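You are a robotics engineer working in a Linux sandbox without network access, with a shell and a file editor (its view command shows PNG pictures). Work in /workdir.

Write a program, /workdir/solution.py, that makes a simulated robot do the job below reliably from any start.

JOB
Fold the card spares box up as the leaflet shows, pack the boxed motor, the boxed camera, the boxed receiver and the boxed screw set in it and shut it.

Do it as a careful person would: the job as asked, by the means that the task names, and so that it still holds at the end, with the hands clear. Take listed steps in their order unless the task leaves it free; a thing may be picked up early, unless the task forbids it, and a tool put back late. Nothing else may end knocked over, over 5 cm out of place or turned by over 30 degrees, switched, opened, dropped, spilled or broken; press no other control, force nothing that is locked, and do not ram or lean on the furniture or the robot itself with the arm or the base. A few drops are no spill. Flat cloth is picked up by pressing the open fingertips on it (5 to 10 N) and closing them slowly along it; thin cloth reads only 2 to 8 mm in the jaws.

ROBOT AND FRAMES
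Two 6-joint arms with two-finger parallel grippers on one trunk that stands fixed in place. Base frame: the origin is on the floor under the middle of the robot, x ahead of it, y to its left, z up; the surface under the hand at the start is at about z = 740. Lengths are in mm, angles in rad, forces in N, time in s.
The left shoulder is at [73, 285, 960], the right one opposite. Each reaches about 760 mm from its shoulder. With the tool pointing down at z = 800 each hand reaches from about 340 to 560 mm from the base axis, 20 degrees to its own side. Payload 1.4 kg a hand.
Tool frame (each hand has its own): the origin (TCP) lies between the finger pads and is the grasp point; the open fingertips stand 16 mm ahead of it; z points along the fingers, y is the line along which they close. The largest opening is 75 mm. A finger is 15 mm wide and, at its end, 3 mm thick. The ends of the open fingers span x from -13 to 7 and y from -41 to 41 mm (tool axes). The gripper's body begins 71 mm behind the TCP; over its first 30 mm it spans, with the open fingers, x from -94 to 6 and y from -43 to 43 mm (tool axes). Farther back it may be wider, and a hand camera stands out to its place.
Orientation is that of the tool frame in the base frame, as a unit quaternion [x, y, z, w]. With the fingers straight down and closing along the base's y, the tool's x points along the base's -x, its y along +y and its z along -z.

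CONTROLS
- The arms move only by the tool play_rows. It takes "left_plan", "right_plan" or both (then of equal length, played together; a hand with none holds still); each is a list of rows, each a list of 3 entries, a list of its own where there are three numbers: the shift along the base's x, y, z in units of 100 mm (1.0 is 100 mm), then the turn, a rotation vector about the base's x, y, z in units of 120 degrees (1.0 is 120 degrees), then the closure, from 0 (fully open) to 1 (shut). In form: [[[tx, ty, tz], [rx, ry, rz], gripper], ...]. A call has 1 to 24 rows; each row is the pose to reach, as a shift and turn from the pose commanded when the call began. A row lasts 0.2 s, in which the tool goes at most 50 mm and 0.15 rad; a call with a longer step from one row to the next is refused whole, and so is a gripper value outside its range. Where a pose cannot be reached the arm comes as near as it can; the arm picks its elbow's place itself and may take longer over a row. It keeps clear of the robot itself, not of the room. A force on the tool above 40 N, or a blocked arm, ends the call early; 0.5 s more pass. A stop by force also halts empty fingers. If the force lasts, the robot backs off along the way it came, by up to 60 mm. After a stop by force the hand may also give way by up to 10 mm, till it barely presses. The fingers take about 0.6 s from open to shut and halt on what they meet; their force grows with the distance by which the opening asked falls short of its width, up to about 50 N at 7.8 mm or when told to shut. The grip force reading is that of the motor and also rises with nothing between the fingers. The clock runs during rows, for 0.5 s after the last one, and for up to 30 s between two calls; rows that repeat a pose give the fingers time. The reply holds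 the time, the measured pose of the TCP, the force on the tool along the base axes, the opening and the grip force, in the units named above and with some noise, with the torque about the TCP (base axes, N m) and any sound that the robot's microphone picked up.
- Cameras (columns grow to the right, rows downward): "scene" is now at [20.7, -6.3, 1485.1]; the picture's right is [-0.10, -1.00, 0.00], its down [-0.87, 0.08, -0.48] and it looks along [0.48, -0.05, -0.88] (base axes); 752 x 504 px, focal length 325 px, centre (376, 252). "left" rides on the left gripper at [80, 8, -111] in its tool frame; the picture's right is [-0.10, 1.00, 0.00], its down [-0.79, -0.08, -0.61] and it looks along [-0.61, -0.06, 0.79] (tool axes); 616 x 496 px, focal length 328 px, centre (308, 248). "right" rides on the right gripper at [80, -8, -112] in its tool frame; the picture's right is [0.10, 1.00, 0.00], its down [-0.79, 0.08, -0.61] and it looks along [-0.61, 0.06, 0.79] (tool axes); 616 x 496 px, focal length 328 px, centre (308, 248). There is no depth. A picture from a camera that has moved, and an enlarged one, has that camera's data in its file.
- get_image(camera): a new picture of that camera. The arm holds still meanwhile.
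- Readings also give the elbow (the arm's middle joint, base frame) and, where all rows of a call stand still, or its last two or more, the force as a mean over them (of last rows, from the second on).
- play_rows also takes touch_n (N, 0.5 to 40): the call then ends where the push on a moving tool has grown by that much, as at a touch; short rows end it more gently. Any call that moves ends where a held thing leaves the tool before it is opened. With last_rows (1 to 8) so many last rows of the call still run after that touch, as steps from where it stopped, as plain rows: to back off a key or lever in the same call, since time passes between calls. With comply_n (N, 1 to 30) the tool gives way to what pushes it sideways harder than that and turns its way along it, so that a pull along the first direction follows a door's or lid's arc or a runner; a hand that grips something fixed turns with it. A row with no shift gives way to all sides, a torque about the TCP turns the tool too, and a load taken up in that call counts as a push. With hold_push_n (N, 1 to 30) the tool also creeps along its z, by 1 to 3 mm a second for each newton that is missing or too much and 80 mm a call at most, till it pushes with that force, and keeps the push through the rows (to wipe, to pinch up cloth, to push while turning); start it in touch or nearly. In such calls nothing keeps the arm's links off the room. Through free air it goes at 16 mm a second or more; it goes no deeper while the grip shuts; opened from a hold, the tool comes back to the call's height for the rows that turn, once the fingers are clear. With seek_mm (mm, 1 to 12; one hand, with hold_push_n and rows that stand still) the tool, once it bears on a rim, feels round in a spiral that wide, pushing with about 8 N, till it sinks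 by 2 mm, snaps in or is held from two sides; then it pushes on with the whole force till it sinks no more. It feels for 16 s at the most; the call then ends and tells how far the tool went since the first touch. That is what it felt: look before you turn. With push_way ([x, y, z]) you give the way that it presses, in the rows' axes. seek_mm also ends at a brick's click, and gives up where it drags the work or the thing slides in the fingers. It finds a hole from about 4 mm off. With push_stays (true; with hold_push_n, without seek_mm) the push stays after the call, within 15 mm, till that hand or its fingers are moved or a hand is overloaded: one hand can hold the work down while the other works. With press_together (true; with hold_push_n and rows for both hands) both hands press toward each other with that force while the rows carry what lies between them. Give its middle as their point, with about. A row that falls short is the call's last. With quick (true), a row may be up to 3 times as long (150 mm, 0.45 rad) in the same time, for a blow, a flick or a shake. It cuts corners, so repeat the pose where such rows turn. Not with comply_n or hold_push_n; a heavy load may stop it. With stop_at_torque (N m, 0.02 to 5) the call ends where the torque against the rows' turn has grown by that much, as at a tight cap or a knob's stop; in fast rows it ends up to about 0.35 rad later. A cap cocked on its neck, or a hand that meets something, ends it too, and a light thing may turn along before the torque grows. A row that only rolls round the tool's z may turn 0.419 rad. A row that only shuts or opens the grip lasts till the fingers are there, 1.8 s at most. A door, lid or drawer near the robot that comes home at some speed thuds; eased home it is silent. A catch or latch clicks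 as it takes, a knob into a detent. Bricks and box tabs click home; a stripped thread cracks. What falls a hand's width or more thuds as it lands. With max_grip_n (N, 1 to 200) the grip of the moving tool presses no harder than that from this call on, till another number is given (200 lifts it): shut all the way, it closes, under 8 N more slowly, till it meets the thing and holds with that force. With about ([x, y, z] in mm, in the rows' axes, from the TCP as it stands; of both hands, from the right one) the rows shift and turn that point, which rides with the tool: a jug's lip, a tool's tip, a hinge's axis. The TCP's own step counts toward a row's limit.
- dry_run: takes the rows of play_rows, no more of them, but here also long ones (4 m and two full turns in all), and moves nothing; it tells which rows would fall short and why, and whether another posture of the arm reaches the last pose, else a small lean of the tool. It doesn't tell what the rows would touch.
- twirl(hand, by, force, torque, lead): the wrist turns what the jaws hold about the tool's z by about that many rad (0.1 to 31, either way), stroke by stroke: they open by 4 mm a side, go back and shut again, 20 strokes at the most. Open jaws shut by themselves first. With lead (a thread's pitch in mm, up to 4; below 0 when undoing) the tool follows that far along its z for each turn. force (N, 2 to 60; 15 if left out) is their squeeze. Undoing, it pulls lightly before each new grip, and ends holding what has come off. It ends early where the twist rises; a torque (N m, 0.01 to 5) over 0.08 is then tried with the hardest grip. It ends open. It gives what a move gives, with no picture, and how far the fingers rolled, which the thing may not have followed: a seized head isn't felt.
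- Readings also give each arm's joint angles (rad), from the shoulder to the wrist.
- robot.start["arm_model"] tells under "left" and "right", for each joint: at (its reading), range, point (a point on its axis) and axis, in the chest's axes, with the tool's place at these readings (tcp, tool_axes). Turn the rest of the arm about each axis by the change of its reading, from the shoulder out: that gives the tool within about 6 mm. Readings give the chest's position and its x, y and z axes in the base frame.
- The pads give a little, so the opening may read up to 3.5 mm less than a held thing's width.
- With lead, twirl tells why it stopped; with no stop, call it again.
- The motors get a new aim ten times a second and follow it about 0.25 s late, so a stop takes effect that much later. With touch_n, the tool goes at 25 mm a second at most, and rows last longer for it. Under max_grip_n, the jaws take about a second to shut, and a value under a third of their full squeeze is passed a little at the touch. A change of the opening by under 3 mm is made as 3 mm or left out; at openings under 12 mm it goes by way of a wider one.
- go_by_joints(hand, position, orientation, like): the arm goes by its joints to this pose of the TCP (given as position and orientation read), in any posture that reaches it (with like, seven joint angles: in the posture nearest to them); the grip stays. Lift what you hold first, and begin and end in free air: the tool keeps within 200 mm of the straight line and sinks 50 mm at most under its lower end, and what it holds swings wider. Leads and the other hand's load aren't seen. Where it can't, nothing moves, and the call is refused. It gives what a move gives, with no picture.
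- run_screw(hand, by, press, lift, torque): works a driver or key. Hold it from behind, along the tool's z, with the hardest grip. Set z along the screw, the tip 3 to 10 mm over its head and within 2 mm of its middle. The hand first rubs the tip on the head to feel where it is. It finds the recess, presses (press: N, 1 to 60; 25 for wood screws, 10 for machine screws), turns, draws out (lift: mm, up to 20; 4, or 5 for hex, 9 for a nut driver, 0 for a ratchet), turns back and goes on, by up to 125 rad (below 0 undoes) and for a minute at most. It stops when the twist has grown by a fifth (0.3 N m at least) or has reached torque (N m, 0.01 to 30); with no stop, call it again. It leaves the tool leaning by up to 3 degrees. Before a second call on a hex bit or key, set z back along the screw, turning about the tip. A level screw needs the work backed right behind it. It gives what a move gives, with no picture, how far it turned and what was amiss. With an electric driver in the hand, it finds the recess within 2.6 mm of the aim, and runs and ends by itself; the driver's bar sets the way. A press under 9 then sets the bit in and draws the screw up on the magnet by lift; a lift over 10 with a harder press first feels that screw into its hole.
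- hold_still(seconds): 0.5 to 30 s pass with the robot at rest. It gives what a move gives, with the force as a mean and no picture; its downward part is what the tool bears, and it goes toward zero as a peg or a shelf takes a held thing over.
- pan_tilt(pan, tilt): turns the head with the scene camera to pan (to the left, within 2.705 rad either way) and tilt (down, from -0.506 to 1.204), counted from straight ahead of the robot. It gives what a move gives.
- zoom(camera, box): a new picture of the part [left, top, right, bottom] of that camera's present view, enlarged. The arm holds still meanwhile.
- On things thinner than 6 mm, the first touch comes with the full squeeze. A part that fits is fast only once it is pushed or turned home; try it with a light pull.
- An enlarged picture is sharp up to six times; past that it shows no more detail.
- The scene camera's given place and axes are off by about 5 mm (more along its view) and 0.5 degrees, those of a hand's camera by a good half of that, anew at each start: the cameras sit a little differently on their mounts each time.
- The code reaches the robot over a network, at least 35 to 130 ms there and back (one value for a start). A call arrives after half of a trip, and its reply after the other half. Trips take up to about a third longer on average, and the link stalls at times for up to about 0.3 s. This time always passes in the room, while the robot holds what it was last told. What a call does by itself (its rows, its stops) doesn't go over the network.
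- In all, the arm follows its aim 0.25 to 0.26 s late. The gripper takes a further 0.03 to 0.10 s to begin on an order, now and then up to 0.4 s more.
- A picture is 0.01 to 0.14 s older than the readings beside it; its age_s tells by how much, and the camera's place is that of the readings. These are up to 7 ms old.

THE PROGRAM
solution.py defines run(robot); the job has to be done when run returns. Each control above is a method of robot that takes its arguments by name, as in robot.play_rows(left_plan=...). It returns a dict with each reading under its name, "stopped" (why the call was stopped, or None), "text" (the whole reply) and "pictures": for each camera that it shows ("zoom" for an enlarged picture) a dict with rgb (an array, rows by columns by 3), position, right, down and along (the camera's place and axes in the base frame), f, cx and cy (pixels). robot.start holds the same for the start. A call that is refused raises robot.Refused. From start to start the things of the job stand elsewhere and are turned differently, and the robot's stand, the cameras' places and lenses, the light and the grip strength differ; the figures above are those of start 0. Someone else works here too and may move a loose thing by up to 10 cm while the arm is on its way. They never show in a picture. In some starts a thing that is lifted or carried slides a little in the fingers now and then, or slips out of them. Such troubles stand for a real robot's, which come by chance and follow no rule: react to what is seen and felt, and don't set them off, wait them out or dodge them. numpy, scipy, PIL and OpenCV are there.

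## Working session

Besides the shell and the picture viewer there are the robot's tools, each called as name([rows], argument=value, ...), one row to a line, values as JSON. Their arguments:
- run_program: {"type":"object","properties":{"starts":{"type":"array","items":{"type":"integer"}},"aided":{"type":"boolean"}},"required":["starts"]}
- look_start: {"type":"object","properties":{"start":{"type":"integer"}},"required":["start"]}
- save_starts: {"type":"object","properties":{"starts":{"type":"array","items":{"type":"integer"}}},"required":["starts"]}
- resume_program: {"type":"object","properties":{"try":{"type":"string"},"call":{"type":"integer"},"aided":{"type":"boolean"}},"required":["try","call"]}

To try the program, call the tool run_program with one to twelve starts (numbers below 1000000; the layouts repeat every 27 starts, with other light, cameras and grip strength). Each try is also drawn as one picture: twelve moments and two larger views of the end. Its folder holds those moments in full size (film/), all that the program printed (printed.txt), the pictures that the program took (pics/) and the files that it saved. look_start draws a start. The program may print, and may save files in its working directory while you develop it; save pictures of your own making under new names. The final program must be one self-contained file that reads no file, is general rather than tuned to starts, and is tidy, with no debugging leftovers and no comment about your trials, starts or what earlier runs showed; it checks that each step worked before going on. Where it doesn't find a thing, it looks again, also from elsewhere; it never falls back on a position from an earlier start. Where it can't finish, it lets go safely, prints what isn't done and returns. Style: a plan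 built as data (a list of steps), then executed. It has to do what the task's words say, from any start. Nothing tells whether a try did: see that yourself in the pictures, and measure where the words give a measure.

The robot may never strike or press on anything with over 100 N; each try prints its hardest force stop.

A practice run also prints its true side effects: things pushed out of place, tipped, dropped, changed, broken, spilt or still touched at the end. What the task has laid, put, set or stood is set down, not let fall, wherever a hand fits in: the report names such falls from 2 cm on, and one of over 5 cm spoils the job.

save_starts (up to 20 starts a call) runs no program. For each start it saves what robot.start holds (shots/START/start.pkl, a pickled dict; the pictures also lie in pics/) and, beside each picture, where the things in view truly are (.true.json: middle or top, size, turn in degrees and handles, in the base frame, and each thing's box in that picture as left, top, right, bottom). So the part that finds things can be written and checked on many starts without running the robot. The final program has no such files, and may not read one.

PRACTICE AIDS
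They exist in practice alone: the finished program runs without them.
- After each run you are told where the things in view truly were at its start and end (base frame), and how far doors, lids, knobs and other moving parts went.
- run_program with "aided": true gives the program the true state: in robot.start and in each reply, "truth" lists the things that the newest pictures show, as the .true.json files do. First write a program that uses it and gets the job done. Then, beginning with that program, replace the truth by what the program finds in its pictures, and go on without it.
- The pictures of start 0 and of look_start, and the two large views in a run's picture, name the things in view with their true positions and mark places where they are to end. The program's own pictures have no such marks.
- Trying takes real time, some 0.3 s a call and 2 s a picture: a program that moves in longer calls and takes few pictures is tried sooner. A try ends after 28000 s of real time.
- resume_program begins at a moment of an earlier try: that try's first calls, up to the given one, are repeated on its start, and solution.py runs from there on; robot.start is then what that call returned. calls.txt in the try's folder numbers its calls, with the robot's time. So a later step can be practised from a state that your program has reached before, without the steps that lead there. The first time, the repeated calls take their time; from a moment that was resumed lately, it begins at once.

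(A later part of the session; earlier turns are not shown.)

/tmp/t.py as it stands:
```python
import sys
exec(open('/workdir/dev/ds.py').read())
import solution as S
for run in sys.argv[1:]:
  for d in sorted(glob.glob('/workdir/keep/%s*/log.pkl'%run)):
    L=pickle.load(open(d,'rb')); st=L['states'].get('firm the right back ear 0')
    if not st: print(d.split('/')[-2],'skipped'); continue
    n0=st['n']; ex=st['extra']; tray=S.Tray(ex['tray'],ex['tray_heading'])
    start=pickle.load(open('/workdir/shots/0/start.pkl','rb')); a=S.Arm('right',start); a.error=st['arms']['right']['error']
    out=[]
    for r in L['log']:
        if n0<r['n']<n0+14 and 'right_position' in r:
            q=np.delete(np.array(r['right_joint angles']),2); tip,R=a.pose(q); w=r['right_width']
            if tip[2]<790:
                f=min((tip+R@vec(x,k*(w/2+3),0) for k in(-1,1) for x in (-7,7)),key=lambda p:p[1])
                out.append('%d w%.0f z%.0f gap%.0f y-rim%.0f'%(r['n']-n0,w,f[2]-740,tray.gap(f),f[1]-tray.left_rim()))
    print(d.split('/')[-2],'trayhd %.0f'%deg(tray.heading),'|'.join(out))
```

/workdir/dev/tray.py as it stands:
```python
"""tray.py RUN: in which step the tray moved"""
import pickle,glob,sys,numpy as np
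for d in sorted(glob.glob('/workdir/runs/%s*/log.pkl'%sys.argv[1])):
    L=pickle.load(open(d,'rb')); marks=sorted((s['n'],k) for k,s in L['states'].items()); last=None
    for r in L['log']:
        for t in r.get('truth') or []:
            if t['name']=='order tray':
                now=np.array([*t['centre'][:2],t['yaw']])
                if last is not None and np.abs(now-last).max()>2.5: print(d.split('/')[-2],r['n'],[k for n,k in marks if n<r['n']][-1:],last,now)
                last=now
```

run_program(starts=[128,133,139,116], aided=true)

```text
start 128: the program ran to its end; ended at 1207 s after 466 calls; force stops 0; side effects: none; picture: runs/082_start128/film.png
truly, at the start (base frame, mm): card spares box middle [363.0, 84.0, 741.0], turned -64.0 degrees; boxed motor middle [214.0, -157.0, 759.0], turned -88.0 degrees; card spares box inside top [365.0, 85.0, 743.0], turned -64.0 degrees; boxed camera middle [224.0, -247.0, 758.0], turned -80.0 degrees; boxed receiver middle [306.0, -149.0, 754.0], turned -87.0 degrees; boxed screw set middle [316.0, -238.0, 755.0], turned -80.0 degrees; order tray middle [265.0, -198.0, 745.0], turned -84.0 degrees; card spares box wall top middle [250.0, 30.0, 741.0], turned to -0.0 degrees (shut 90.0, open 0.0); card spares box front wall middle [274.0, 41.0, 741.0], turned to -0.0 degrees (shut 90.0, open 0.0); card spares box inner wall middle [227.0, 19.0, 741.0], turned to 0.0 degrees (shut 90.0, open 0.0); card spares box right front ear middle [323.0, -67.0, 741.0], turned to -0.0 degrees (shut 90.0, open 0.0); card spares box left front ear middle [220.0, 147.0, 741.0], turned to -0.0 degrees (shut 90.0, open 0.0); card spares box right side middle [415.0, -23.0, 741.0], turned to 0.0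 degrees (shut 90.0, open 0.0); card spares box left side middle [311.0, 192.0, 741.0], turned to 0.0 degrees (shut 90.0, open 0.0); landing pad middle [507.0, -363.0, 764.0], its own corners [[516.0, -369.0, 741.0], [433.0, -275.0, 750.0], [496.0, -312.0, 830.0], [611.0, -477.0, 741.0]], 19% lying open; card spares box back wall middle [453.0, 127.0, 741.0], turned to -0.0 degrees (shut 90.0, open 0.0)
truly, at the end (base frame, mm): card spares box middle [371.0, 69.0, 741.0], turned -89.0 degrees; card spares box inside top [373.0, 69.0, 743.0], turned -89.0 degrees; boxed receiver middle [410.0, 109.0, 753.0], turned -90.0 degrees; boxed screw set middle [410.0, 32.0, 754.0], turned -90.0 degrees; order tray middle [265.0, -198.0, 745.0], turned -84.0 degrees; card spares box left side middle [370.0, 165.0, 764.0], turned to 89.9 degrees (shut 90.0, open 0.0); card spares box left lid wing middle [375.0, 162.0, 768.0], turned to 87.7 degrees (shut 90.0, open 0.0); landing pad middle [507.0, -363.0, 764.0], its own corners [[516.0, -369.0, 741.0], [433.0, -275.0, 750.0], [496.0, -312.0, 830.0], [611.0, -477.0, 741.0]], 19% lying open; card spares box left front ear middle [297.0, 136.0, 764.0], turned to 89.6 degrees (shut 90.0, open 0.0); card spares box left back ear middle [444.0, 141.0, 764.0], turned to 89.4 degrees (shut 90.0, open 0.0); card spares box wall top middle [298.0, 68.0, 786.0], turned to 95.0 degrees (shut 90.0, open 0.0); card spares box lid middle [379.0, 69.0, 785.0], turned to 93.8 degrees (shut 90.0, open 0.0); card spares box lid flap middle [306.0, 68.0, 766.0], turned to 84.2 degrees (shut 90.0, open 0.0); card spares box front wall middle [295.0, 68.0, 764.0], turned to 89.4 degrees (shut 90.0, open 0.0); card spares box inner wall middle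 [301.0, 68.0, 764.0], turned to 85.5 degrees (shut 90.0, open 0.0); blue club t-shirt middle [542.0, 526.0, 779.0], its own corners (two of the hem, then the upper outer ends) [[547.0, 607.0, 746.0], [565.0, 531.0, 745.0], [444.0, 510.0, 745.0], [615.0, 587.0, 747.0]], the middle of its top edge [489.0, 434.0, 746.0], 17% lying open
truly, parts that move: card spares box wall top turns from 90 (shut) to 0 (open) degrees: -0 at the start, -0 to 97.8 on the way, 95 at the end; card spares box front wall turns from 90 (shut) to 0 (open) degrees: -0 at the start, -0 to 96.7 on the way, 89.4 at the end; card spares box inner wall turns from 90 (shut) to 0 (open) degrees: 0 at the start, 0 to 108.8 on the way, 85.5 at the end; card spares box right front ear turns from 90 (shut) to 0 (open) degrees: -0 at the start, -26.1 to 154.8 on the way, 89.6 at the end; card spares box left front ear turns from 90 (shut) to 0 (open) degrees: -0 at the start, -19.8 to 139.5 on the way, 89.6 at the end; card spares box right side turns from 90 (shut) to 0 (open) degrees: 0 at the start, 0 to 147 on the way, 89.9 at the end; card spares box left side turns from 90 (shut) to 0 (open) degrees: 0 at the start, 0 to 144.8 on the way, 89.9 at the end; card spares box back wall turns from 90 (shut) to 0 (open) degrees: -0 at the start, -0.1 to 90.7 on the way, 87.2 at the end

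start 133: the program ran to its end; ended at 1257 s after 489 calls; force stops 0; side effects: none; picture: runs/082_start133/film.png
truly, at the start (base frame, mm): card spares box middle [390.0, 115.0, 741.0], turned -105.0 degrees; boxed motor middle [301.0, -103.0, 759.0], turned -93.0 degrees; card spares box inside top [391.0, 115.0, 743.0], turned -105.0 degrees; boxed camera middle [302.0, -193.0, 758.0], turned -86.0 degrees; boxed receiver middle [393.0, -104.0, 754.0], turned -93.0 degrees; boxed screw set middle [394.0, -194.0, 755.0], turned -86.0 degrees; card spares box front wall middle [294.0, 140.0, 741.0], turned to -0.0 degrees (shut 90.0, open 0.0); order tray middle [348.0, -148.0, 745.0], turned -89.0 degrees; card spares box wall top middle [269.0, 147.0, 741.0], turned to -0.0 degrees (shut 90.0, open 0.0); card spares box inner wall middle [244.0, 153.0, 741.0], turned to 0.0 degrees (shut 90.0, open 0.0); card spares box right front ear middle [261.0, 26.0, 741.0], turned to -0.0 degrees (shut 90.0, open 0.0); card spares box right side middle [360.0, 0.0, 741.0], turned to 0.0 degrees (shut 90.0, open 0.0); card spares box left front ear middle [321.0, 256.0, 741.0], turned to -0.0 degrees (shut 90.0, open 0.0); card spares box left side middle [420.0, 231.0, 741.0], turned to 0.0 degrees (shut 90.0, open 0.0); card spares box back wall middle [486.0, 90.0, 741.0], turned to -0.0 degrees (shut 90.0, open 0.0); card spares box right back ear middle [455.0, -25.0, 741.0], turned to 0.0 degrees (shut 90.0, open 0.0)
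truly, at the end (base frame, mm): card spares box middle [362.0, 107.0, 741.0], turned -85.0 degrees; boxed motor middle [335.0, 142.0, 758.0], turned -84.0 degrees; card spares box inside top [363.0, 107.0, 743.0], turned -85.0 degrees; boxed receiver middle [395.0, 146.0, 753.0], turned -84.0 degrees; boxed screw set middle [402.0, 72.0, 754.0], turned -84.0 degrees; card spares box left side middle [352.0, 203.0, 764.0], turned to 89.8 degrees (shut 90.0, open 0.0); card spares box left lid wing middle [358.0, 200.0, 766.0], turned to 88.0 degrees (shut 90.0, open 0.0); card spares box left front ear middle [282.0, 168.0, 764.0], turned to 89.6 degrees (shut 90.0, open 0.0); card spares box left back ear middle [428.0, 185.0, 764.0], turned to 89.4 degrees (shut 90.0, open 0.0); order tray middle [348.0, -151.0, 745.0], turned -90.0 degrees; card spares box wall top middle [288.0, 100.0, 786.0], turned to 93.9 degrees (shut 90.0, open 0.0); card spares box lid middle [369.0, 108.0, 783.0], turned to 95.2 degrees (shut 90.0, open 0.0); card spares box inner wall middle [292.0, 100.0, 764.0], turned to 86.6 degrees (shut 90.0, open 0.0); card spares box front wall middle [285.0, 100.0, 764.0], turned to 89.4 degrees (shut 90.0, open 0.0); card spares box lid flap middle [296.0, 101.0, 762.0], turned to 82.6 degrees (shut 90.0, open 0.0); landing pad middle [557.0, -313.0, 764.0], its own corners [[566.0, -319.0, 741.0], [483.0, -225.0, 750.0], [546.0, -262.0, 830.0], [661.0, -427.0, 741.0]], 19% lying open
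truly, parts that move: card spares box front wall turns from 90 (shut) to 0 (open) degrees: -0 at the start, -0 to 92.5 on the way, 89.4 at the end; card spares box wall top turns from 90 (shut) to 0 (open) degrees: -0 at the start, -0 to 97.9 on the way, 93.9 at the end; card spares box inner wall turns from 90 (shut) to 0 (open) degrees: 0 at the start, 0 to 110 on the way, 86.6 at the end; card spares box right front ear turns from 90 (shut) to 0 (open) degrees: -0 at the start, -26.6 to 157.2 on the way, 89.6 at the end; card spares box right side turns from 90 (shut) to 0 (open) degrees: 0 at the start, 0 to 147.2 on the way, 89.9 at the end; card spares box left front ear turns from 90 (shut) to 0 (open) degrees: -0 at the start, -20.3 to 136.1 on the way, 89.6 at the end; card spares box left side turns from 90 (shut) to 0 (open) degrees: 0 at the start, 0 to 145 on the way, 89.8 at the end; card spares box back wall turns from 90 (shut) to 0 (open) degrees: -0 at the start, -1.5 to 90.6 on the way, 87.3 at the end

start 139: the program ran to its end; ended at 1206 s after 466 calls; force stops 0; side effects: none; picture: runs/082_start139/film.png
truly, at the start (base frame, mm): card spares box middle [415.0, 190.0, 741.0], turned -98.0 degrees; boxed motor middle [325.0, -69.0, 759.0], turned -93.0 degrees; card spares box inside top [416.0, 190.0, 743.0], turned -98.0 degrees; boxed camera middle [325.0, -159.0, 758.0], turned -86.0 degrees; boxed receiver middle [417.0, -70.0, 754.0], turned -93.0 degrees; boxed screw set middle [417.0, -160.0, 755.0], turned -86.0 degrees; order tray middle [371.0, -114.0, 745.0], turned -90.0 degrees; card spares box right front ear middle [298.0, 86.0, 741.0], turned to -0.0 degrees (shut 90.0, open 0.0); card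 spares box front wall middle [316.0, 203.0, 741.0], turned to -0.0 degrees (shut 90.0, open 0.0); card spares box wall top middle [291.0, 207.0, 741.0], turned to -0.0 degrees (shut 90.0, open 0.0); card spares box inner wall middle [265.0, 210.0, 741.0], turned to 0.0 degrees (shut 90.0, open 0.0); card spares box right side middle [399.0, 72.0, 741.0], turned to 0.0 degrees (shut 90.0, open 0.0); card spares box left front ear middle [329.0, 322.0, 741.0], turned to -0.0 degrees (shut 90.0, open 0.0); card spares box right back ear middle [497.0, 59.0, 741.0], turned to 0.0 degrees (shut 90.0, open 0.0); card spares box back wall middle [513.0, 177.0, 741.0], turned to -0.0 degrees (shut 90.0, open 0.0); card spares box left side middle [430.0, 308.0, 741.0], turned to 0.0 degrees (shut 90.0, open 0.0)
truly, at the end (base frame, mm): card spares box middle [369.0, 140.0, 741.0], turned -81.0 degrees; card spares box inside top [371.0, 141.0, 743.0], turned -81.0 degrees; boxed receiver middle [403.0, 185.0, 753.0], turned -82.0 degrees; boxed screw set middle [412.0, 110.0, 754.0], turned -82.0 degrees; card spares box left side middle [354.0, 236.0, 764.0], turned to 89.8 degrees (shut 90.0, open 0.0); card spares box left lid wing middle [359.0, 233.0, 766.0], turned to 87.9 degrees (shut 90.0, open 0.0); card spares box left front ear middle [286.0, 196.0, 764.0], turned to 89.6 degrees (shut 90.0, open 0.0); card spares box left back ear middle [430.0, 222.0, 764.0], turned to 89.4 degrees (shut 90.0, open 0.0); card spares box wall top middle [296.0, 129.0, 786.0], turned to 95.0 degrees (shut 90.0, open 0.0); card spares box lid middle [376.0, 142.0, 783.0], turned to 95.1 degrees (shut 90.0, open 0.0); card spares box inner wall middle [300.0, 129.0, 764.0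], turned to 85.5 degrees (shut 90.0, open 0.0); card spares box front wall middle [293.0, 128.0, 764.0], turned to 89.4 degrees (shut 90.0, open 0.0); card spares box lid flap middle [304.0, 130.0, 762.0], turned to 82.8 degrees (shut 90.0, open 0.0); card spares box back wall middle [446.0, 153.0, 764.0], turned to 87.3 degrees (shut 90.0, open 0.0); order tray middle [371.0, -114.0, 745.0], turned -90.0 degrees; card spares box right front ear middle [307.0, 62.0, 764.0], turned to 89.6 degrees (shut 90.0, open 0.0)
truly, parts that move: card spares box right front ear turns from 90 (shut) to 0 (open) degrees: -0 at the start, -25.1 to 157.4 on the way, 89.6 at the end; card spares box front wall turns from 90 (shut) to 0 (open) degrees: -0 at the start, -0 to 96.5 on the way, 89.4 at the end; card spares box wall top turns from 90 (shut) to 0 (open) degrees: -0 at the start, -0 to 97.4 on the way, 95 at the end; card spares box inner wall turns from 90 (shut) to 0 (open) degrees: 0 at the start, 0 to 108.6 on the way, 85.5 at the end; card spares box right side turns from 90 (shut) to 0 (open) degrees: 0 at the start, 0 to 146.7 on the way, 89.8 at the end; card spares box left front ear turns from 90 (shut) to 0 (open) degrees: -0 at the start, -21.4 to 137.8 on the way, 89.6 at the end; card spares box right back ear turns from 90 (shut) to 0 (open) degrees: 0 at the start, -25.6 to 168 on the way, 89.4 at the end; card spares box back wall turns from 90 (shut) to 0 (open) degrees: -0 at the start, -0 to 90.7 on the way, 87.3 at the end

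start 116: the program ran to its end; ended at 1200 s after 467 calls; force stops 0; side effects: none; picture: runs/082_start116/film.png
truly, at the start (base frame, mm): card spares box middle [455.0, 180.0, 741.0], turned -101.0 degrees; boxed motor middle [348.0, -44.0, 759.0], turned -96.0 degrees; card spares box inside top [457.0, 179.0, 743.0], turned -101.0 degrees; boxed camera middle [345.0, -134.0, 758.0], turned -88.0 degrees; boxed receiver middle [440.0, -50.0, 754.0], turned -96.0 degrees; boxed screw set middle [437.0, -140.0, 755.0], turned -88.0 degrees; order tray middle [393.0, -92.0, 745.0], turned -92.0 degrees; card spares box inner wall middle [307.0, 207.0, 741.0], turned to 0.0 degrees (shut 90.0, open 0.0); card spares box wall top middle [332.0, 202.0, 741.0], turned to -0.0 degrees (shut 90.0, open 0.0); card spares box right front ear middle [333.0, 81.0, 741.0], turned to -0.0 degrees (shut 90.0, open 0.0); card spares box front wall middle [358.0, 198.0, 741.0], turned to -0.0 degrees (shut 90.0, open 0.0); card spares box right side middle [433.0, 62.0, 741.0], turned to 0.0 degrees (shut 90.0, open 0.0); card spares box left front ear middle [377.0, 315.0, 741.0], turned to -0.0 degrees (shut 90.0, open 0.0); landing pad middle [607.0, -263.0, 764.0], its own corners [[616.0, -269.0, 741.0], [533.0, -175.0, 750.0], [596.0, -212.0, 830.0], [711.0, -377.0, 741.0]], 19% lying open; card spares box left side middle [477.0, 297.0, 741.0], turned to 0.0 degrees (shut 90.0, open 0.0); card spares box right back ear middle [530.0, 45.0, 741.0], turned to 0.0 degrees (shut 90.0, open 0.0)
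truly, at the end (base frame, mm): card spares box middle [370.0, 166.0, 742.0], turned -77.0 degrees; card spares box inside top [372.0, 167.0, 743.0], turned -77.0 degrees; boxed receiver middle [398.0, 212.0, 753.0], turned -77.0 degrees; card spares box left side middle [348.0, 260.0, 764.0], turned to 90.1 degrees (shut 90.0, open 0.0); card spares box left lid wing middle [354.0, 258.0, 766.0], turned to 87.7 degrees (shut 90.0, open 0.0); card spares box left front ear middle [283.0, 215.0, 764.0], turned to 89.6 degrees (shut 90.0, open 0.0); card spares box left back ear middle [425.0, 252.0, 764.0], turned to 89.4 degrees (shut 90.0, open 0.0); card spares box wall top middle [299.0, 149.0, 786.0], turned to 95.1 degrees (shut 90.0, open 0.0); card spares box lid middle [377.0, 168.0, 783.0], turned to 95.3 degrees (shut 90.0, open 0.0); card spares box inner wall middle [302.0, 150.0, 764.0], turned to 85.5 degrees (shut 90.0, open 0.0); card spares box front wall middle [296.0, 149.0, 764.0], turned to 89.4 degrees (shut 90.0, open 0.0); card spares box lid flap middle [306.0, 151.0, 762.0], turned to 82.5 degrees (shut 90.0, open 0.0); card spares box back wall middle [446.0, 184.0, 764.0], turned to 87.4 degrees (shut 90.0, open 0.0); card spares box right front ear middle [315.0, 83.0, 764.0], turned to 89.6 degrees (shut 90.0, open 0.0); card spares box right back ear middle [458.0, 114.0, 764.0], turned to 89.4 degrees (shut 90.0, open 0.0); card spares box right lid wing middle [397.0, 77.0, 766.0], turned to 87.7 degrees (shut 90.0, open 0.0)
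truly, parts that move: card spares box inner wall turns from 90 (shut) to 0 (open) degrees: 0 at the start, 0 to 108.8 on the way, 85.5 at the end; card spares box wall top turns from 90 (shut) to 0 (open) degrees: -0 at the start, -0 to 97.5 on the way, 95.1 at the end; card spares box right front ear turns from 90 (shut) to 0 (open) degrees: -0 at the start, -27.1 to 158.9 on the way, 89.6 at the end; card spares box front wall turns from 90 (shut) to 0 (open) degrees: -0 at the start, -0 to 98.6 on the way, 89.4 at the end; card spares box right side turns from 90 (shut) to 0 (open) degrees: 0 at the start, 0 to 147.3 on the way, 89.8 at the end; card spares box left front ear turns from 90 (shut) to 0 (open) degrees: -0 at the start, -22.5 to 142.9 on the way, 89.6 at the end; card spares box left side turns from 90 (shut) to 0 (open) degrees: 0 at the start, 0 to 145.8 on the way, 90.1 at the end; card spares box right back ear turns from 90 (shut) to 0 (open) degrees: 0 at the start, -27.6 to 169.2 on the way, 89.4 at the end
```

```bash
cd /workdir && export OMP_NUM_THREADS=1 OPENBLAS_NUM_THREADS=1 && python3 dev/final.py && python3 -c "import solution" && cmp solution.py keep/solution_082_clean.py; mkdir -p keep/082 && cp -r runs/082_* keep/082/; python3 dev/tray.py 082; python3 /tmp/t.py 082/ | cut -c1-200; for r in 128 133 139 116; do echo == $r; cat runs/082_start$r/printed.txt | head -5 | cut -c1-200; dev/oo 082_start$r | grep -n "FAILED\|MOVED\| [12]$\|#" | head; done; dev/oo 082_start133 "firm the left" | head -12 | cut -c1-200
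```

```text
2235 lines; longest [130, 130, 130] over 130: 0
082_start116 trayhd -2 7 w44 z26 gap12 y-rim6|8 w44 z12 gap19 y-rim15|9 w13 z12 gap29 y-rim25|10 w44 z21 gap15 y-rim9
082_start128 trayhd 6 7 w44 z26 gap157 y-rim19|8 w44 z12 gap93 y-rim19|9 w13 z12 gap97 y-rim30|10 w44 z21 gap140 y-rim23
082_start133 trayhd -0 7 w44 z29 gap58 y-rim3|8 w44 z11 gap14 y-rim12|9 w13 z11 gap23 y-rim22|10 w44 z19 gap41 y-rim6
082_start139 trayhd -0 7 w44 z25 gap21 y-rim10|8 w44 z10 gap21 y-rim20|9 w13 z10 gap31 y-rim30|10 w44 z21 gap17 y-rim16
== 128
27: # 196 heard: click, click
== 133
10:M lay the blank straight 1
32: # 215 heard: click, click
== 139
27: # 196 heard: click, click
== 116
27: # 195 heard: click, click
41: # 293 left hand out of reach, row 1 (row 1: the arm can't take that pose from this posture; short by 0.0 mm and 0.052 rad)
M firm the left back ear 0
233 LOOK 395,91,-10 m0.76 err -1,-1,-0.1 F=90 top=78 in=101 B=1 lid=1 tk=-2 L=90 lfe=90 lbe=92 lw=1 R=90 rfe=90 rbe=81 rw=-1
M firm the right back ear 0
246 LOOK 395,91,-10 m0.77 err -1,-1,0.0 rbe=88 
M raise the back wall and lid 0
253 HELD 367,89,-4 m0.73 err -1,-1,-0.1 p17/17 
267 LOOK 365,93,-3 m0.64 err -0,-1,0.1 B=43 
M fold the tuck in 0
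274 HELD 330,114,48 m0.66 err -1,1,-0.1 p1/0 rw=3
291 LOOK 337,197,-4 m0.68 err -1,0,-0.2 B=8 tk=57 rw=-0
M fold the right wing in 0
298 HELD 349,248,-11 m0.79 err -1,0,-0.3 p2/0 in=104 
```

run_program(starts=[216,217,218,219,220,221,222,223,224,225,226,227], aided=false)

```text
start 216: the program ran to its end; ended at 1167 s after 446 calls; force stops 0; side effects: none; picture: runs/083_start216/film.png
truly, at the start (base frame, mm): card spares box middle [415.0, 50.0, 741.0], turned -67.0 degrees; boxed motor middle [338.0, -191.0, 759.0], turned -84.0 degrees; card spares box inside top [416.0, 50.0, 743.0], turned -67.0 degrees; boxed camera middle [354.0, -279.0, 758.0], turned -76.0 degrees; boxed receiver middle [429.0, -176.0, 754.0], turned -83.0 degrees; boxed screw set middle [445.0, -265.0, 755.0], turned -76.0 degrees; card spares box wall top middle [300.0, 0.0, 741.0], turned to -0.0 degrees (shut 90.0, open 0.0); card spares box inner wall middle [277.0, -10.0, 741.0], turned to 0.0 degrees (shut 90.0, open 0.0); card spares box front wall middle [324.0, 10.0, 741.0], turned to -0.0 degrees (shut 90.0, open 0.0); card spares box left front ear middle [274.0, 119.0, 741.0], turned to -0.0 degrees (shut 90.0, open 0.0); order tray middle [392.0, -228.0, 745.0], turned -80.0 degrees; card spares box right front ear middle [368.0, -100.0, 741.0], turned to -0.0 degrees (shut 90.0, open 0.0); card spares box left side middle [368.0, 159.0, 741.0], turned to 0.0 degrees (shut 90.0, open 0.0); card spares box right side middle [462.0, -60.0, 741.0], turned to 0.0 degrees (shut 90.0, open 0.0); card spares box back wall middle [506.0, 89.0, 741.0], turned to -0.0 degrees (shut 90.0, open 0.0); card spares box left back ear middle [459.0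, 198.0, 741.0], turned to 0.0 degrees (shut 90.0, open 0.0)
truly, at the end (base frame, mm): card spares box middle [372.0, 46.0, 741.0], turned -92.0 degrees; boxed motor middle [350.0, 85.0, 758.0], turned -92.0 degrees; card spares box inside top [373.0, 46.0, 743.0], turned -92.0 degrees; boxed camera middle [350.0, 10.0, 757.0], turned -92.0 degrees; boxed receiver middle [411.0, 82.0, 753.0], turned -92.0 degrees; boxed screw set middle [406.0, 7.0, 754.0], turned -92.0 degrees; order tray middle [392.0, -230.0, 745.0], turned -80.0 degrees; card spares box left side middle [375.0, 142.0, 764.0], turned to 89.8 degrees (shut 90.0, open 0.0); card spares box left lid wing middle [380.0, 138.0, 766.0], turned to 87.8 degrees (shut 90.0, open 0.0); card spares box left front ear middle [301.0, 116.0, 764.0], turned to 89.6 degrees (shut 90.0, open 0.0); card spares box left back ear middle [448.0, 114.0, 764.0], turned to 89.4 degrees (shut 90.0, open 0.0); card spares box wall top middle [298.0, 48.0, 786.0], turned to 95.0 degrees (shut 90.0, open 0.0); card spares box lid middle [379.0, 46.0, 783.0], turned to 95.3 degrees (shut 90.0, open 0.0); card spares box front wall middle [295.0, 48.0, 764.0], turned to 89.4 degrees (shut 90.0, open 0.0); card spares box inner wall middle [301.0, 48.0, 764.0], turned to 85.5 degrees (shut 90.0, open 0.0); card spares box lid flap middle [306.0, 48.0, 762.0], turned to 82.6 degrees (shut 90.0, open 0.0)
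truly, parts that move: card spares box wall top turns from 90 (shut) to 0 (open) degrees: -0 at the start, -0 to 97.7 on the way, 95 at the end; card spares box inner wall turns from 90 (shut) to 0 (open) degrees: 0 at the start, 0 to 109.6 on the way, 85.5 at the end; card spares box front wall turns from 90 (shut) to 0 (open) degrees: -0 at the start, -0 to 98.3 on the way, 89.4 at the end; card spares box left front ear turns from 90 (shut) to 0 (open) degrees: -0 at the start, -19 to 139.7 on the way, 89.6 at the end; card spares box right front ear turns from 90 (shut) to 0 (open) degrees: -0 at the start, -25.8 to 156.8 on the way, 89.6 at the end; card spares box left side turns from 90 (shut) to 0 (open) degrees: 0 at the start, 0 to 144.5 on the way, 89.8 at the end; card spares box right side turns from 90 (shut) to 0 (open) degrees: 0 at the start, 0 to 146.9 on the way, 89.8 at the end; card spares box back wall turns from 90 (shut) to 0 (open) degrees: -0 at the start, -0 to 90.6 on the way, 87.3 at the end
The box is folded, packed and shut.

start 217: the program ran to its end; ended at 1151 s after 440 calls; force stops 0; side effects: none; picture: runs/083_start217/film.png
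truly, at the start (base frame, mm): card spares box middle [364.0, 94.0, 741.0], turned -83.0 degrees; boxed motor middle [292.0, -143.0, 759.0], turned -96.0 degrees; card spares box inside top [366.0, 94.0, 743.0], turned -83.0 degrees; boxed camera middle [289.0, -233.0, 758.0], turned -88.0 degrees; boxed receiver middle [384.0, -148.0, 754.0], turned -96.0 degrees; boxed screw set middle [381.0, -238.0, 755.0], turned -88.0 degrees; card spares box front wall middle [266.0, 82.0, 741.0], turned to -0.0 degrees (shut 90.0, open 0.0); card spares box wall top middle [240.0, 79.0, 741.0], turned to -0.0 degrees (shut 90.0, open 0.0); card spares box inner wall middle [215.0, 76.0, 741.0], turned to 0.0 degrees (shut 90.0, open 0.0); card spares box right front ear middle [277.0, -36.0, 741.0], turned to -0.0 degrees (shut 90.0, open 0.0); card spares box right side middle [378.0, -24.0, 741.0], turned to 0.0 degrees (shut 90.0, open 0.0); card spares box left front ear middle [249.0, 200.0, 741.0], turned to -0.0 degrees (shut 90.0, open 0.0); card spares box left side middle [350.0, 212.0, 741.0], turned to 0.0 degrees (shut 90.0, open 0.0); order tray middle [337.0, -191.0, 745.0], turned -92.0 degrees; card spares box back wall middle [463.0, 106.0, 741.0], turned to -0.0 degrees (shut 90.0, open 0.0); card spares box right back ear middle [476.0, -12.0, 741.0], turned to 0.0 degrees (shut 90.0, open 0.0)
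truly, at the end (base frame, mm): card spares box middle [359.0, 65.0, 742.0], turned -91.0 degrees; boxed motor middle [338.0, 103.0, 758.0], turned -92.0 degrees; card spares box inside top [360.0, 65.0, 743.0], turned -91.0 degrees; boxed camera middle [337.0, 29.0, 757.0], turned -90.0 degrees; boxed receiver middle [398.0, 102.0, 753.0], turned -91.0 degrees; boxed screw set middle [393.0, 26.0, 754.0], turned -91.0 degrees; card spares box left side middle [360.0, 161.0, 764.0], turned to 89.8 degrees (shut 90.0, open 0.0); card spares box left lid wing middle [365.0, 158.0, 767.0], turned to 87.6 degrees (shut 90.0, open 0.0); order tray middle [337.0, -191.0, 745.0], turned -92.0 degrees; card spares box left back ear middle [433.0, 135.0, 764.0], turned to 89.4 degrees (shut 90.0, open 0.0); card spares box wall top middle [285.0, 66.0, 786.0], turned to 95.1 degrees (shut 90.0, open 0.0); card spares box lid middle [366.0, 65.0, 784.0], turned to 94.8 degrees (shut 90.0, open 0.0); landing pad middle [557.0, -363.0, 764.0], its own corners [[566.0, -369.0, 741.0], [483.0, -275.0, 750.0], [546.0, -312.0, 830.0], [661.0, -477.0, 741.0]], 19% lying open; card spares box front wall middle [282.0, 66.0, 764.0], turned to 89.4 degrees (shut 90.0, open 0.0); card spares box inner wall middle [288.0, 66.0, 764.0], turned to 85.5 degrees (shut 90.0, open 0.0); card spares box lid flap middle [293.0, 66.0, 763.0], turned to 83.1 degrees (shut 90.0, open 0.0)
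truly, parts that move: card spares box front wall turns from 90 (shut) to 0 (open) degrees: -0 at the start, -0 to 94.7 on the way, 89.4 at the end; card spares box wall top turns from 90 (shut) to 0 (open) degrees: -0 at the start, -0 to 98 on the way, 95.1 at the end; card spares box inner wall turns from 90 (shut) to 0 (open) degrees: 0 at the start, 0 to 109.3 on the way, 85.5 at the end; card spares box right front ear turns from 90 (shut) to 0 (open) degrees: -0 at the start, -26.5 to 156.8 on the way, 89.6 at the end; card spares box right side turns from 90 (shut) to 0 (open) degrees: 0 at the start, 0 to 147.1 on the way, 89.9 at the end; card spares box left front ear turns from 90 (shut) to 0 (open) degrees: -0 at the start, -19.1 to 139 on the way, 89.6 at the end; card spares box left side turns from 90 (shut) to 0 (open) degrees: 0 at the start, 0 to 144.5 on the way, 89.8 at the end; card spares box back wall turns from 90 (shut) to 0 (open) degrees: -0 at the start, -0 to 90.6 on the way, 87.3 at the end
The box is folded, packed and shut.

start 218: the program ran to its end; ended at 1182 s after 454 calls; force stops 0; side effects: none; picture: runs/083_start218/film.png
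truly, at the start (base frame, mm): card spares box middle [474.0, 155.0, 741.0], turned -65.0 degrees; boxed motor middle [394.0, -116.0, 759.0], turned -90.0 degrees; card spares box inside top [475.0, 155.0, 743.0], turned -65.0 degrees; boxed camera middle [401.0, -206.0, 758.0], turned -82.0 degrees; boxed receiver middle [486.0, -112.0, 754.0], turned -89.0 degrees; boxed screw set middle [492.0, -202.0, 755.0], turned -82.0 degrees; card spares box inner wall middle [337.0, 91.0, 741.0], turned to 0.0 degrees (shut 90.0, open 0.0); card spares box wall top middle [360.0, 102.0, 741.0], turned to -0.0 degrees (shut 90.0, open 0.0); order tray middle [443.0, -159.0, 745.0], turned -86.0 degrees; card spares box front wall middle [384.0, 112.0, 741.0], turned to -0.0 degrees (shut 90.0, open 0.0); card spares box right front ear middle [432.0, 4.0, 741.0], turned to -0.0 degrees (shut 90.0, open 0.0); card spares box left front ear middle [331.0, 219.0, 741.0], turned to -0.0 degrees (shut 90.0, open 0.0); card spares box right side middle [524.0, 47.0, 741.0], turned to 0.0 degrees (shut 90.0, open 0.0); card spares box left side middle [423.0, 262.0, 741.0], turned to 0.0 degrees (shut 90.0, open 0.0); card spares box back wall middle [564.0, 197.0, 741.0], turned to -0.0 degrees (shut 90.0, open 0.0); card spares box right back ear middle [614.0, 89.0, 741.0], turned to 0.0 degrees (shut 90.0, open 0.0)
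truly, at the end (base frame, mm): card spares box middle [354.0, 107.0, 742.0], turned -82.0 degrees; card spares box inside top [355.0, 107.0, 743.0], turned -82.0 degrees; boxed receiver middle [387.0, 151.0, 753.0], turned -83.0 degrees; card spares box left lid wing middle [345.0, 199.0, 768.0], turned to 87.6 degrees (shut 90.0, open 0.0); card spares box left side middle [340.0, 202.0, 764.0], turned to 89.8 degrees (shut 90.0, open 0.0); card spares box left back ear middle [416.0, 188.0, 764.0], turned to 89.4 degrees (shut 90.0, open 0.0); card spares box wall top middle [281.0, 96.0, 786.0], turned to 95.1 degrees (shut 90.0, open 0.0); card spares box lid middle [361.0, 108.0, 785.0], turned to 93.6 degrees (shut 90.0, open 0.0); card spares box lid flap middle [289.0, 97.0, 766.0], turned to 84.4 degrees (shut 90.0, open 0.0); card spares box inner wall middle [284.0, 96.0, 764.0], turned to 85.5 degrees (shut 90.0, open 0.0); card spares box front wall middle [278.0, 95.0, 764.0], turned to 89.4 degrees (shut 90.0, open 0.0); order tray middle [441.0, -162.0, 745.0], turned -86.0 degrees; card spares box back wall middle [430.0, 118.0, 764.0], turned to 87.2 degrees (shut 90.0, open 0.0); card spares box right front ear middle [291.0, 29.0, 764.0], turned to 89.6 degrees (shut 90.0, open 0.0); card spares box right back ear middle [437.0, 47.0, 764.0], turned to 89.4 degrees (shut 90.0, open 0.0); card spares box right lid wing middle [371.0, 16.0, 768.0], turned to 87.7 degrees (shut 90.0, open 0.0)
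truly, parts that move: card spares box inner wall turns from 90 (shut) to 0 (open) degrees: 0 at the start, 0 to 113.3 on the way, 85.5 at the end; card spares box wall top turns from 90 (shut) to 0 (open) degrees: -0 at the start, -0.1 to 97.7 on the way, 95.1 at the end; card spares box front wall turns from 90 (shut) to 0 (open) degrees: -0 at the start, -0 to 95.7 on the way, 89.4 at the end; card spares box right front ear turns from 90 (shut) to 0 (open) degrees: -0 at the start, -25.9 to 158.2 on the way, 89.6 at the end; card spares box left front ear turns from 90 (shut) to 0 (open) degrees: -0 at the start, -20.3 to 139.9 on the way, 89.6 at the end; card spares box right side turns from 90 (shut) to 0 (open) degrees: 0 at the start, 0 to 146.9 on the way, 89.8 at the end; card spares box left side turns from 90 (shut) to 0 (open) degrees: 0 at the start, 0 to 144.9 on the way, 89.8 at the end; card spares box back wall turns from 90 (shut) to 0 (open) degrees: -0 at the start, -0.3 to 90.7 on the way, 87.2 at the end
The box is folded, packed and shut.

start 219: the program ran to its end; ended at 1184 s after 453 calls; force stops 0; side effects: none; picture: runs/083_start219/film.png
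truly, at the start (base frame, mm): card spares box middle [448.0, 151.0, 741.0], turned -94.0 degrees; boxed motor middle [325.0, -58.0, 759.0], turned -93.0 degrees; card spares box inside top [450.0, 150.0, 743.0], turned -94.0 degrees; boxed camera middle [326.0, -148.0, 758.0], turned -85.0 degrees; boxed receiver middle [417.0, -59.0, 754.0], turned -93.0 degrees; boxed screw set middle [418.0, -149.0, 755.0], turned -85.0 degrees; card spares box inner wall middle [298.0, 161.0, 741.0], turned to 0.0 degrees (shut 90.0, open 0.0); card spares box wall top middle [323.0, 159.0, 741.0], turned to -0.0 degrees (shut 90.0, open 0.0); card spares box front wall middle [349.0, 157.0, 741.0], turned to -0.0 degrees (shut 90.0, open 0.0); order tray middle [372.0, -103.0, 745.0], turned -89.0 degrees; card spares box left front ear middle [354.0, 276.0, 741.0], turned to -0.0 degrees (shut 90.0, open 0.0); card spares box right front ear middle [339.0, 39.0, 741.0], turned to -0.0 degrees (shut 90.0, open 0.0); card spares box left side middle [456.0, 270.0, 741.0], turned to 0.0 degrees (shut 90.0, open 0.0); card spares box right side middle [440.0, 32.0, 741.0], turned to 0.0 degrees (shut 90.0, open 0.0); card spares box back wall middle [547.0, 144.0, 741.0], turned to -0.0 degrees (shut 90.0, open 0.0); card spares box left back ear middle [554.0, 263.0, 741.0], turned to 0.0 degrees (shut 90.0, open 0.0)
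truly, at the end (base frame, mm): card spares box middle [362.0, 158.0, 742.0], turned -79.0 degrees; card spares box inside top [363.0, 158.0, 743.0], turned -79.0 degrees; boxed receiver middle [390.0, 202.0, 753.0], turned -79.0 degrees; boxed screw set middle [404.0, 128.0, 754.0], turned -79.0 degrees; card spares box left lid wing middle [348.0, 250.0, 768.0], turned to 88.1 degrees (shut 90.0, open 0.0); card spares box left side middle [343.0, 253.0, 764.0], turned to 90.1 degrees (shut 90.0, open 0.0); card spares box left front ear middle [276.0, 210.0, 764.0], turned to 89.6 degrees (shut 90.0, open 0.0); card spares box left back ear middle [420.0, 242.0, 764.0], turned to 89.4 degrees (shut 90.0, open 0.0); card spares box lid middle [369.0, 159.0, 785.0], turned to 93.6 degrees (shut 90.0, open 0.0); card spares box wall top middle [289.0, 144.0, 786.0], turned to 95.1 degrees (shut 90.0, open 0.0); card spares box lid flap middle [297.0, 145.0, 766.0], turned to 84.4 degrees (shut 90.0, open 0.0); card spares box inner wall middle [293.0, 144.0, 764.0], turned to 85.5 degrees (shut 90.0, open 0.0); card spares box front wall middle [286.0, 143.0, 764.0], turned to 89.4 degrees (shut 90.0, open 0.0); card spares box back wall middle [438.0, 173.0, 764.0], turned to 87.2 degrees (shut 90.0, open 0.0); card spares box right front ear middle [303.0, 77.0, 764.0], turned to 89.6 degrees (shut 90.0, open 0.0); order tray middle [372.0, -103.0, 745.0], turned -89.0 degrees
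truly, parts that move: card spares box inner wall turns from 90 (shut) to 0 (open) degrees: 0 at the start, 0 to 109.5 on the way, 85.5 at the end; card spares box wall top turns from 90 (shut) to 0 (open) degrees: -0 at the start, -0 to 97.4 on the way, 95.1 at the end; card spares box front wall turns from 90 (shut) to 0 (open) degrees: -0 at the start, -0 to 98.1 on the way, 89.4 at the end; card spares box left front ear turns from 90 (shut) to 0 (open) degrees: -0 at the start, -22.2 to 142.4 on the way, 89.6 at the end; card spares box right front ear turns from 90 (shut) to 0 (open) degrees: -0 at the start, -27 to 155.2 on the way, 89.6 at the end; card spares box left side turns from 90 (shut) to 0 (open) degrees: 0 at the start, 0 to 145.7 on the way, 90.1 at the end; card spares box right side turns from 90 (shut) to 0 (open) degrees: 0 at the start, 0 to 147.3 on the way, 89.8 at the end; card spares box back wall turns from 90 (shut) to 0 (open) degrees: -0 at the start, -0.1 to 90.6 on the way, 87.2 at the end
The box is folded, packed and shut.

start 220: the program ran to its end; ended at 1169 s after 447 calls; force stops 0; side effects: none; picture: runs/083_start220/film.png
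truly, at the start (base frame, mm): card spares box middle [415.0, 190.0, 741.0], turned -98.0 degrees; boxed motor middle [325.0, -69.0, 759.0], turned -93.0 degrees; card spares box inside top [416.0, 190.0, 743.0], turned -98.0 degrees; boxed camera middle [325.0, -159.0, 758.0], turned -86.0 degrees; boxed receiver middle [417.0, -70.0, 754.0], turned -93.0 degrees; boxed screw set middle [417.0, -160.0, 755.0], turned -86.0 degrees; card spares box right front ear middle [298.0, 86.0, 741.0], turned to -0.0 degrees (shut 90.0, open 0.0); card spares box inner wall middle [265.0, 210.0, 741.0], turned to 0.0 degrees (shut 90.0, open 0.0); card spares box wall top middle [291.0, 207.0, 741.0], turned to -0.0 degrees (shut 90.0, open 0.0); order tray middle [371.0, -114.0, 745.0], turned -90.0 degrees; card spares box front wall middle [316.0, 203.0, 741.0], turned to -0.0 degrees (shut 90.0, open 0.0); card spares box right side middle [399.0, 72.0, 741.0], turned to 0.0 degrees (shut 90.0, open 0.0); card spares box right back ear middle [497.0, 59.0, 741.0], turned to 0.0 degrees (shut 90.0, open 0.0); card spares box left front ear middle [329.0, 322.0, 741.0], turned to -0.0 degrees (shut 90.0, open 0.0); card spares box back wall middle [513.0, 177.0, 741.0], turned to -0.0 degrees (shut 90.0, open 0.0); card spares box left side middle [430.0, 308.0, 741.0], turned to 0.0 degrees (shut 90.0, open 0.0)
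truly, at the end (base frame, mm): card spares box middle [360.0, 138.0, 742.0], turned -76.0 degrees; card spares box inside top [362.0, 139.0, 743.0], turned -76.0 degrees; boxed receiver middle [387.0, 184.0, 753.0], turned -75.0 degrees; card spares box left lid wing middle [341.0, 229.0, 767.0], turned to 87.7 degrees (shut 90.0, open 0.0); card spares box left side middle [336.0, 232.0, 764.0], turned to 89.9 degrees (shut 90.0, open 0.0); card spares box left front ear middle [272.0, 186.0, 764.0], turned to 89.6 degrees (shut 90.0, open 0.0); card spares box left back ear middle [413.0, 225.0, 764.0], turned to 89.4 degrees (shut 90.0, open 0.0); card spares box lid middle [367.0, 140.0, 784.0], turned to 94.4 degrees (shut 90.0, open 0.0); card spares box wall top middle [289.0, 120.0, 786.0], turned to 95.1 degrees (shut 90.0, open 0.0); card spares box lid flap middle [296.0, 122.0, 764.0], turned to 83.5 degrees (shut 90.0, open 0.0); card spares box inner wall middle [292.0, 121.0, 764.0], turned to 85.5 degrees (shut 90.0, open 0.0); card spares box front wall middle [285.0, 119.0, 764.0], turned to 89.4 degrees (shut 90.0, open 0.0); card spares box back wall middle [435.0, 158.0, 764.0], turned to 87.3 degrees (shut 90.0, open 0.0); order tray middle [371.0, -114.0, 745.0], turned -90.0 degrees; card spares box right front ear middle [306.0, 54.0, 764.0], turned to 89.6 degrees (shut 90.0, open 0.0); card spares box right back ear middle [449.0, 88.0, 764.0], turned to 89.4 degrees (shut 90.0, open 0.0)
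truly, parts that move: card spares box right front ear turns from 90 (shut) to 0 (open) degrees: -0 at the start, -26.1 to 154.4 on the way, 89.6 at the end; card spares box inner wall turns from 90 (shut) to 0 (open) degrees: 0 at the start, 0 to 108 on the way, 85.5 at the end; card spares box wall top turns from 90 (shut) to 0 (open) degrees: -0 at the start, -0 to 97.8 on the way, 95.1 at the end; card spares box front wall turns from 90 (shut) to 0 (open) degrees: -0 at the start, -0 to 97 on the way, 89.4 at the end; card spares box right side turns from 90 (shut) to 0 (open) degrees: 0 at the start, 0 to 147 on the way, 89.8 at the end; card spares box right back ear turns from 90 (shut) to 0 (open) degrees: 0 at the start, -26.6 to 171 on the way, 89.4 at the end; card spares box left front ear turns from 90 (shut) to 0 (open) degrees: -0 at the start, -21.6 to 141.5 on the way, 89.6 at the end; card spares box back wall turns from 90 (shut) to 0 (open) degrees: -0 at the start, -0 to 90.6 on the way, 87.3 at the end
The box is folded, packed and shut.

start 221: the program ran to its end; ended at 1232 s after 471 calls; force stops 0; side effects: none; picture: runs/083_start221/film.png
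truly, at the start (base frame, mm): card spares box middle [397.0, 174.0, 741.0], turned -80.0 degrees; boxed motor middle [279.0, -50.0, 759.0], turned -92.0 degrees; card spares box inside top [398.0, 174.0, 743.0], turned -80.0 degrees; boxed camera middle [281.0, -139.0, 758.0], turned -85.0 degrees; boxed receiver middle [371.0, -49.0, 754.0], turned -92.0 degrees; boxed screw set middle [373.0, -139.0, 755.0], turned -85.0 degrees; order tray middle [326.0, -94.0, 745.0], turned -89.0 degrees; card spares box front wall middle [299.0, 157.0, 741.0], turned to -0.0 degrees (shut 90.0, open 0.0); card spares box wall top middle [273.0, 153.0, 741.0], turned to -0.0 degrees (shut 90.0, open 0.0); card spares box inner wall middle [248.0, 149.0, 741.0], turned to 0.0 degrees (shut 90.0, open 0.0); card spares box right front ear middle [316.0, 40.0, 741.0], turned to -0.0 degrees (shut 90.0, open 0.0); card spares box left front ear middle [276.0, 274.0, 741.0], turned to -0.0 degrees (shut 90.0, open 0.0); card spares box right side middle [416.0, 56.0, 741.0], turned to 0.0 degrees (shut 90.0, open 0.0); card spares box left side middle [377.0, 291.0, 741.0], turned to 0.0 degrees (shut 90.0, open 0.0); card spares box back wall middle [494.0, 190.0, 741.0], turned to -0.0 degrees (shut 90.0, open 0.0); card spares box right back ear middle [514.0, 73.0, 741.0], turned to 0.0 degrees (shut 90.0, open 0.0)
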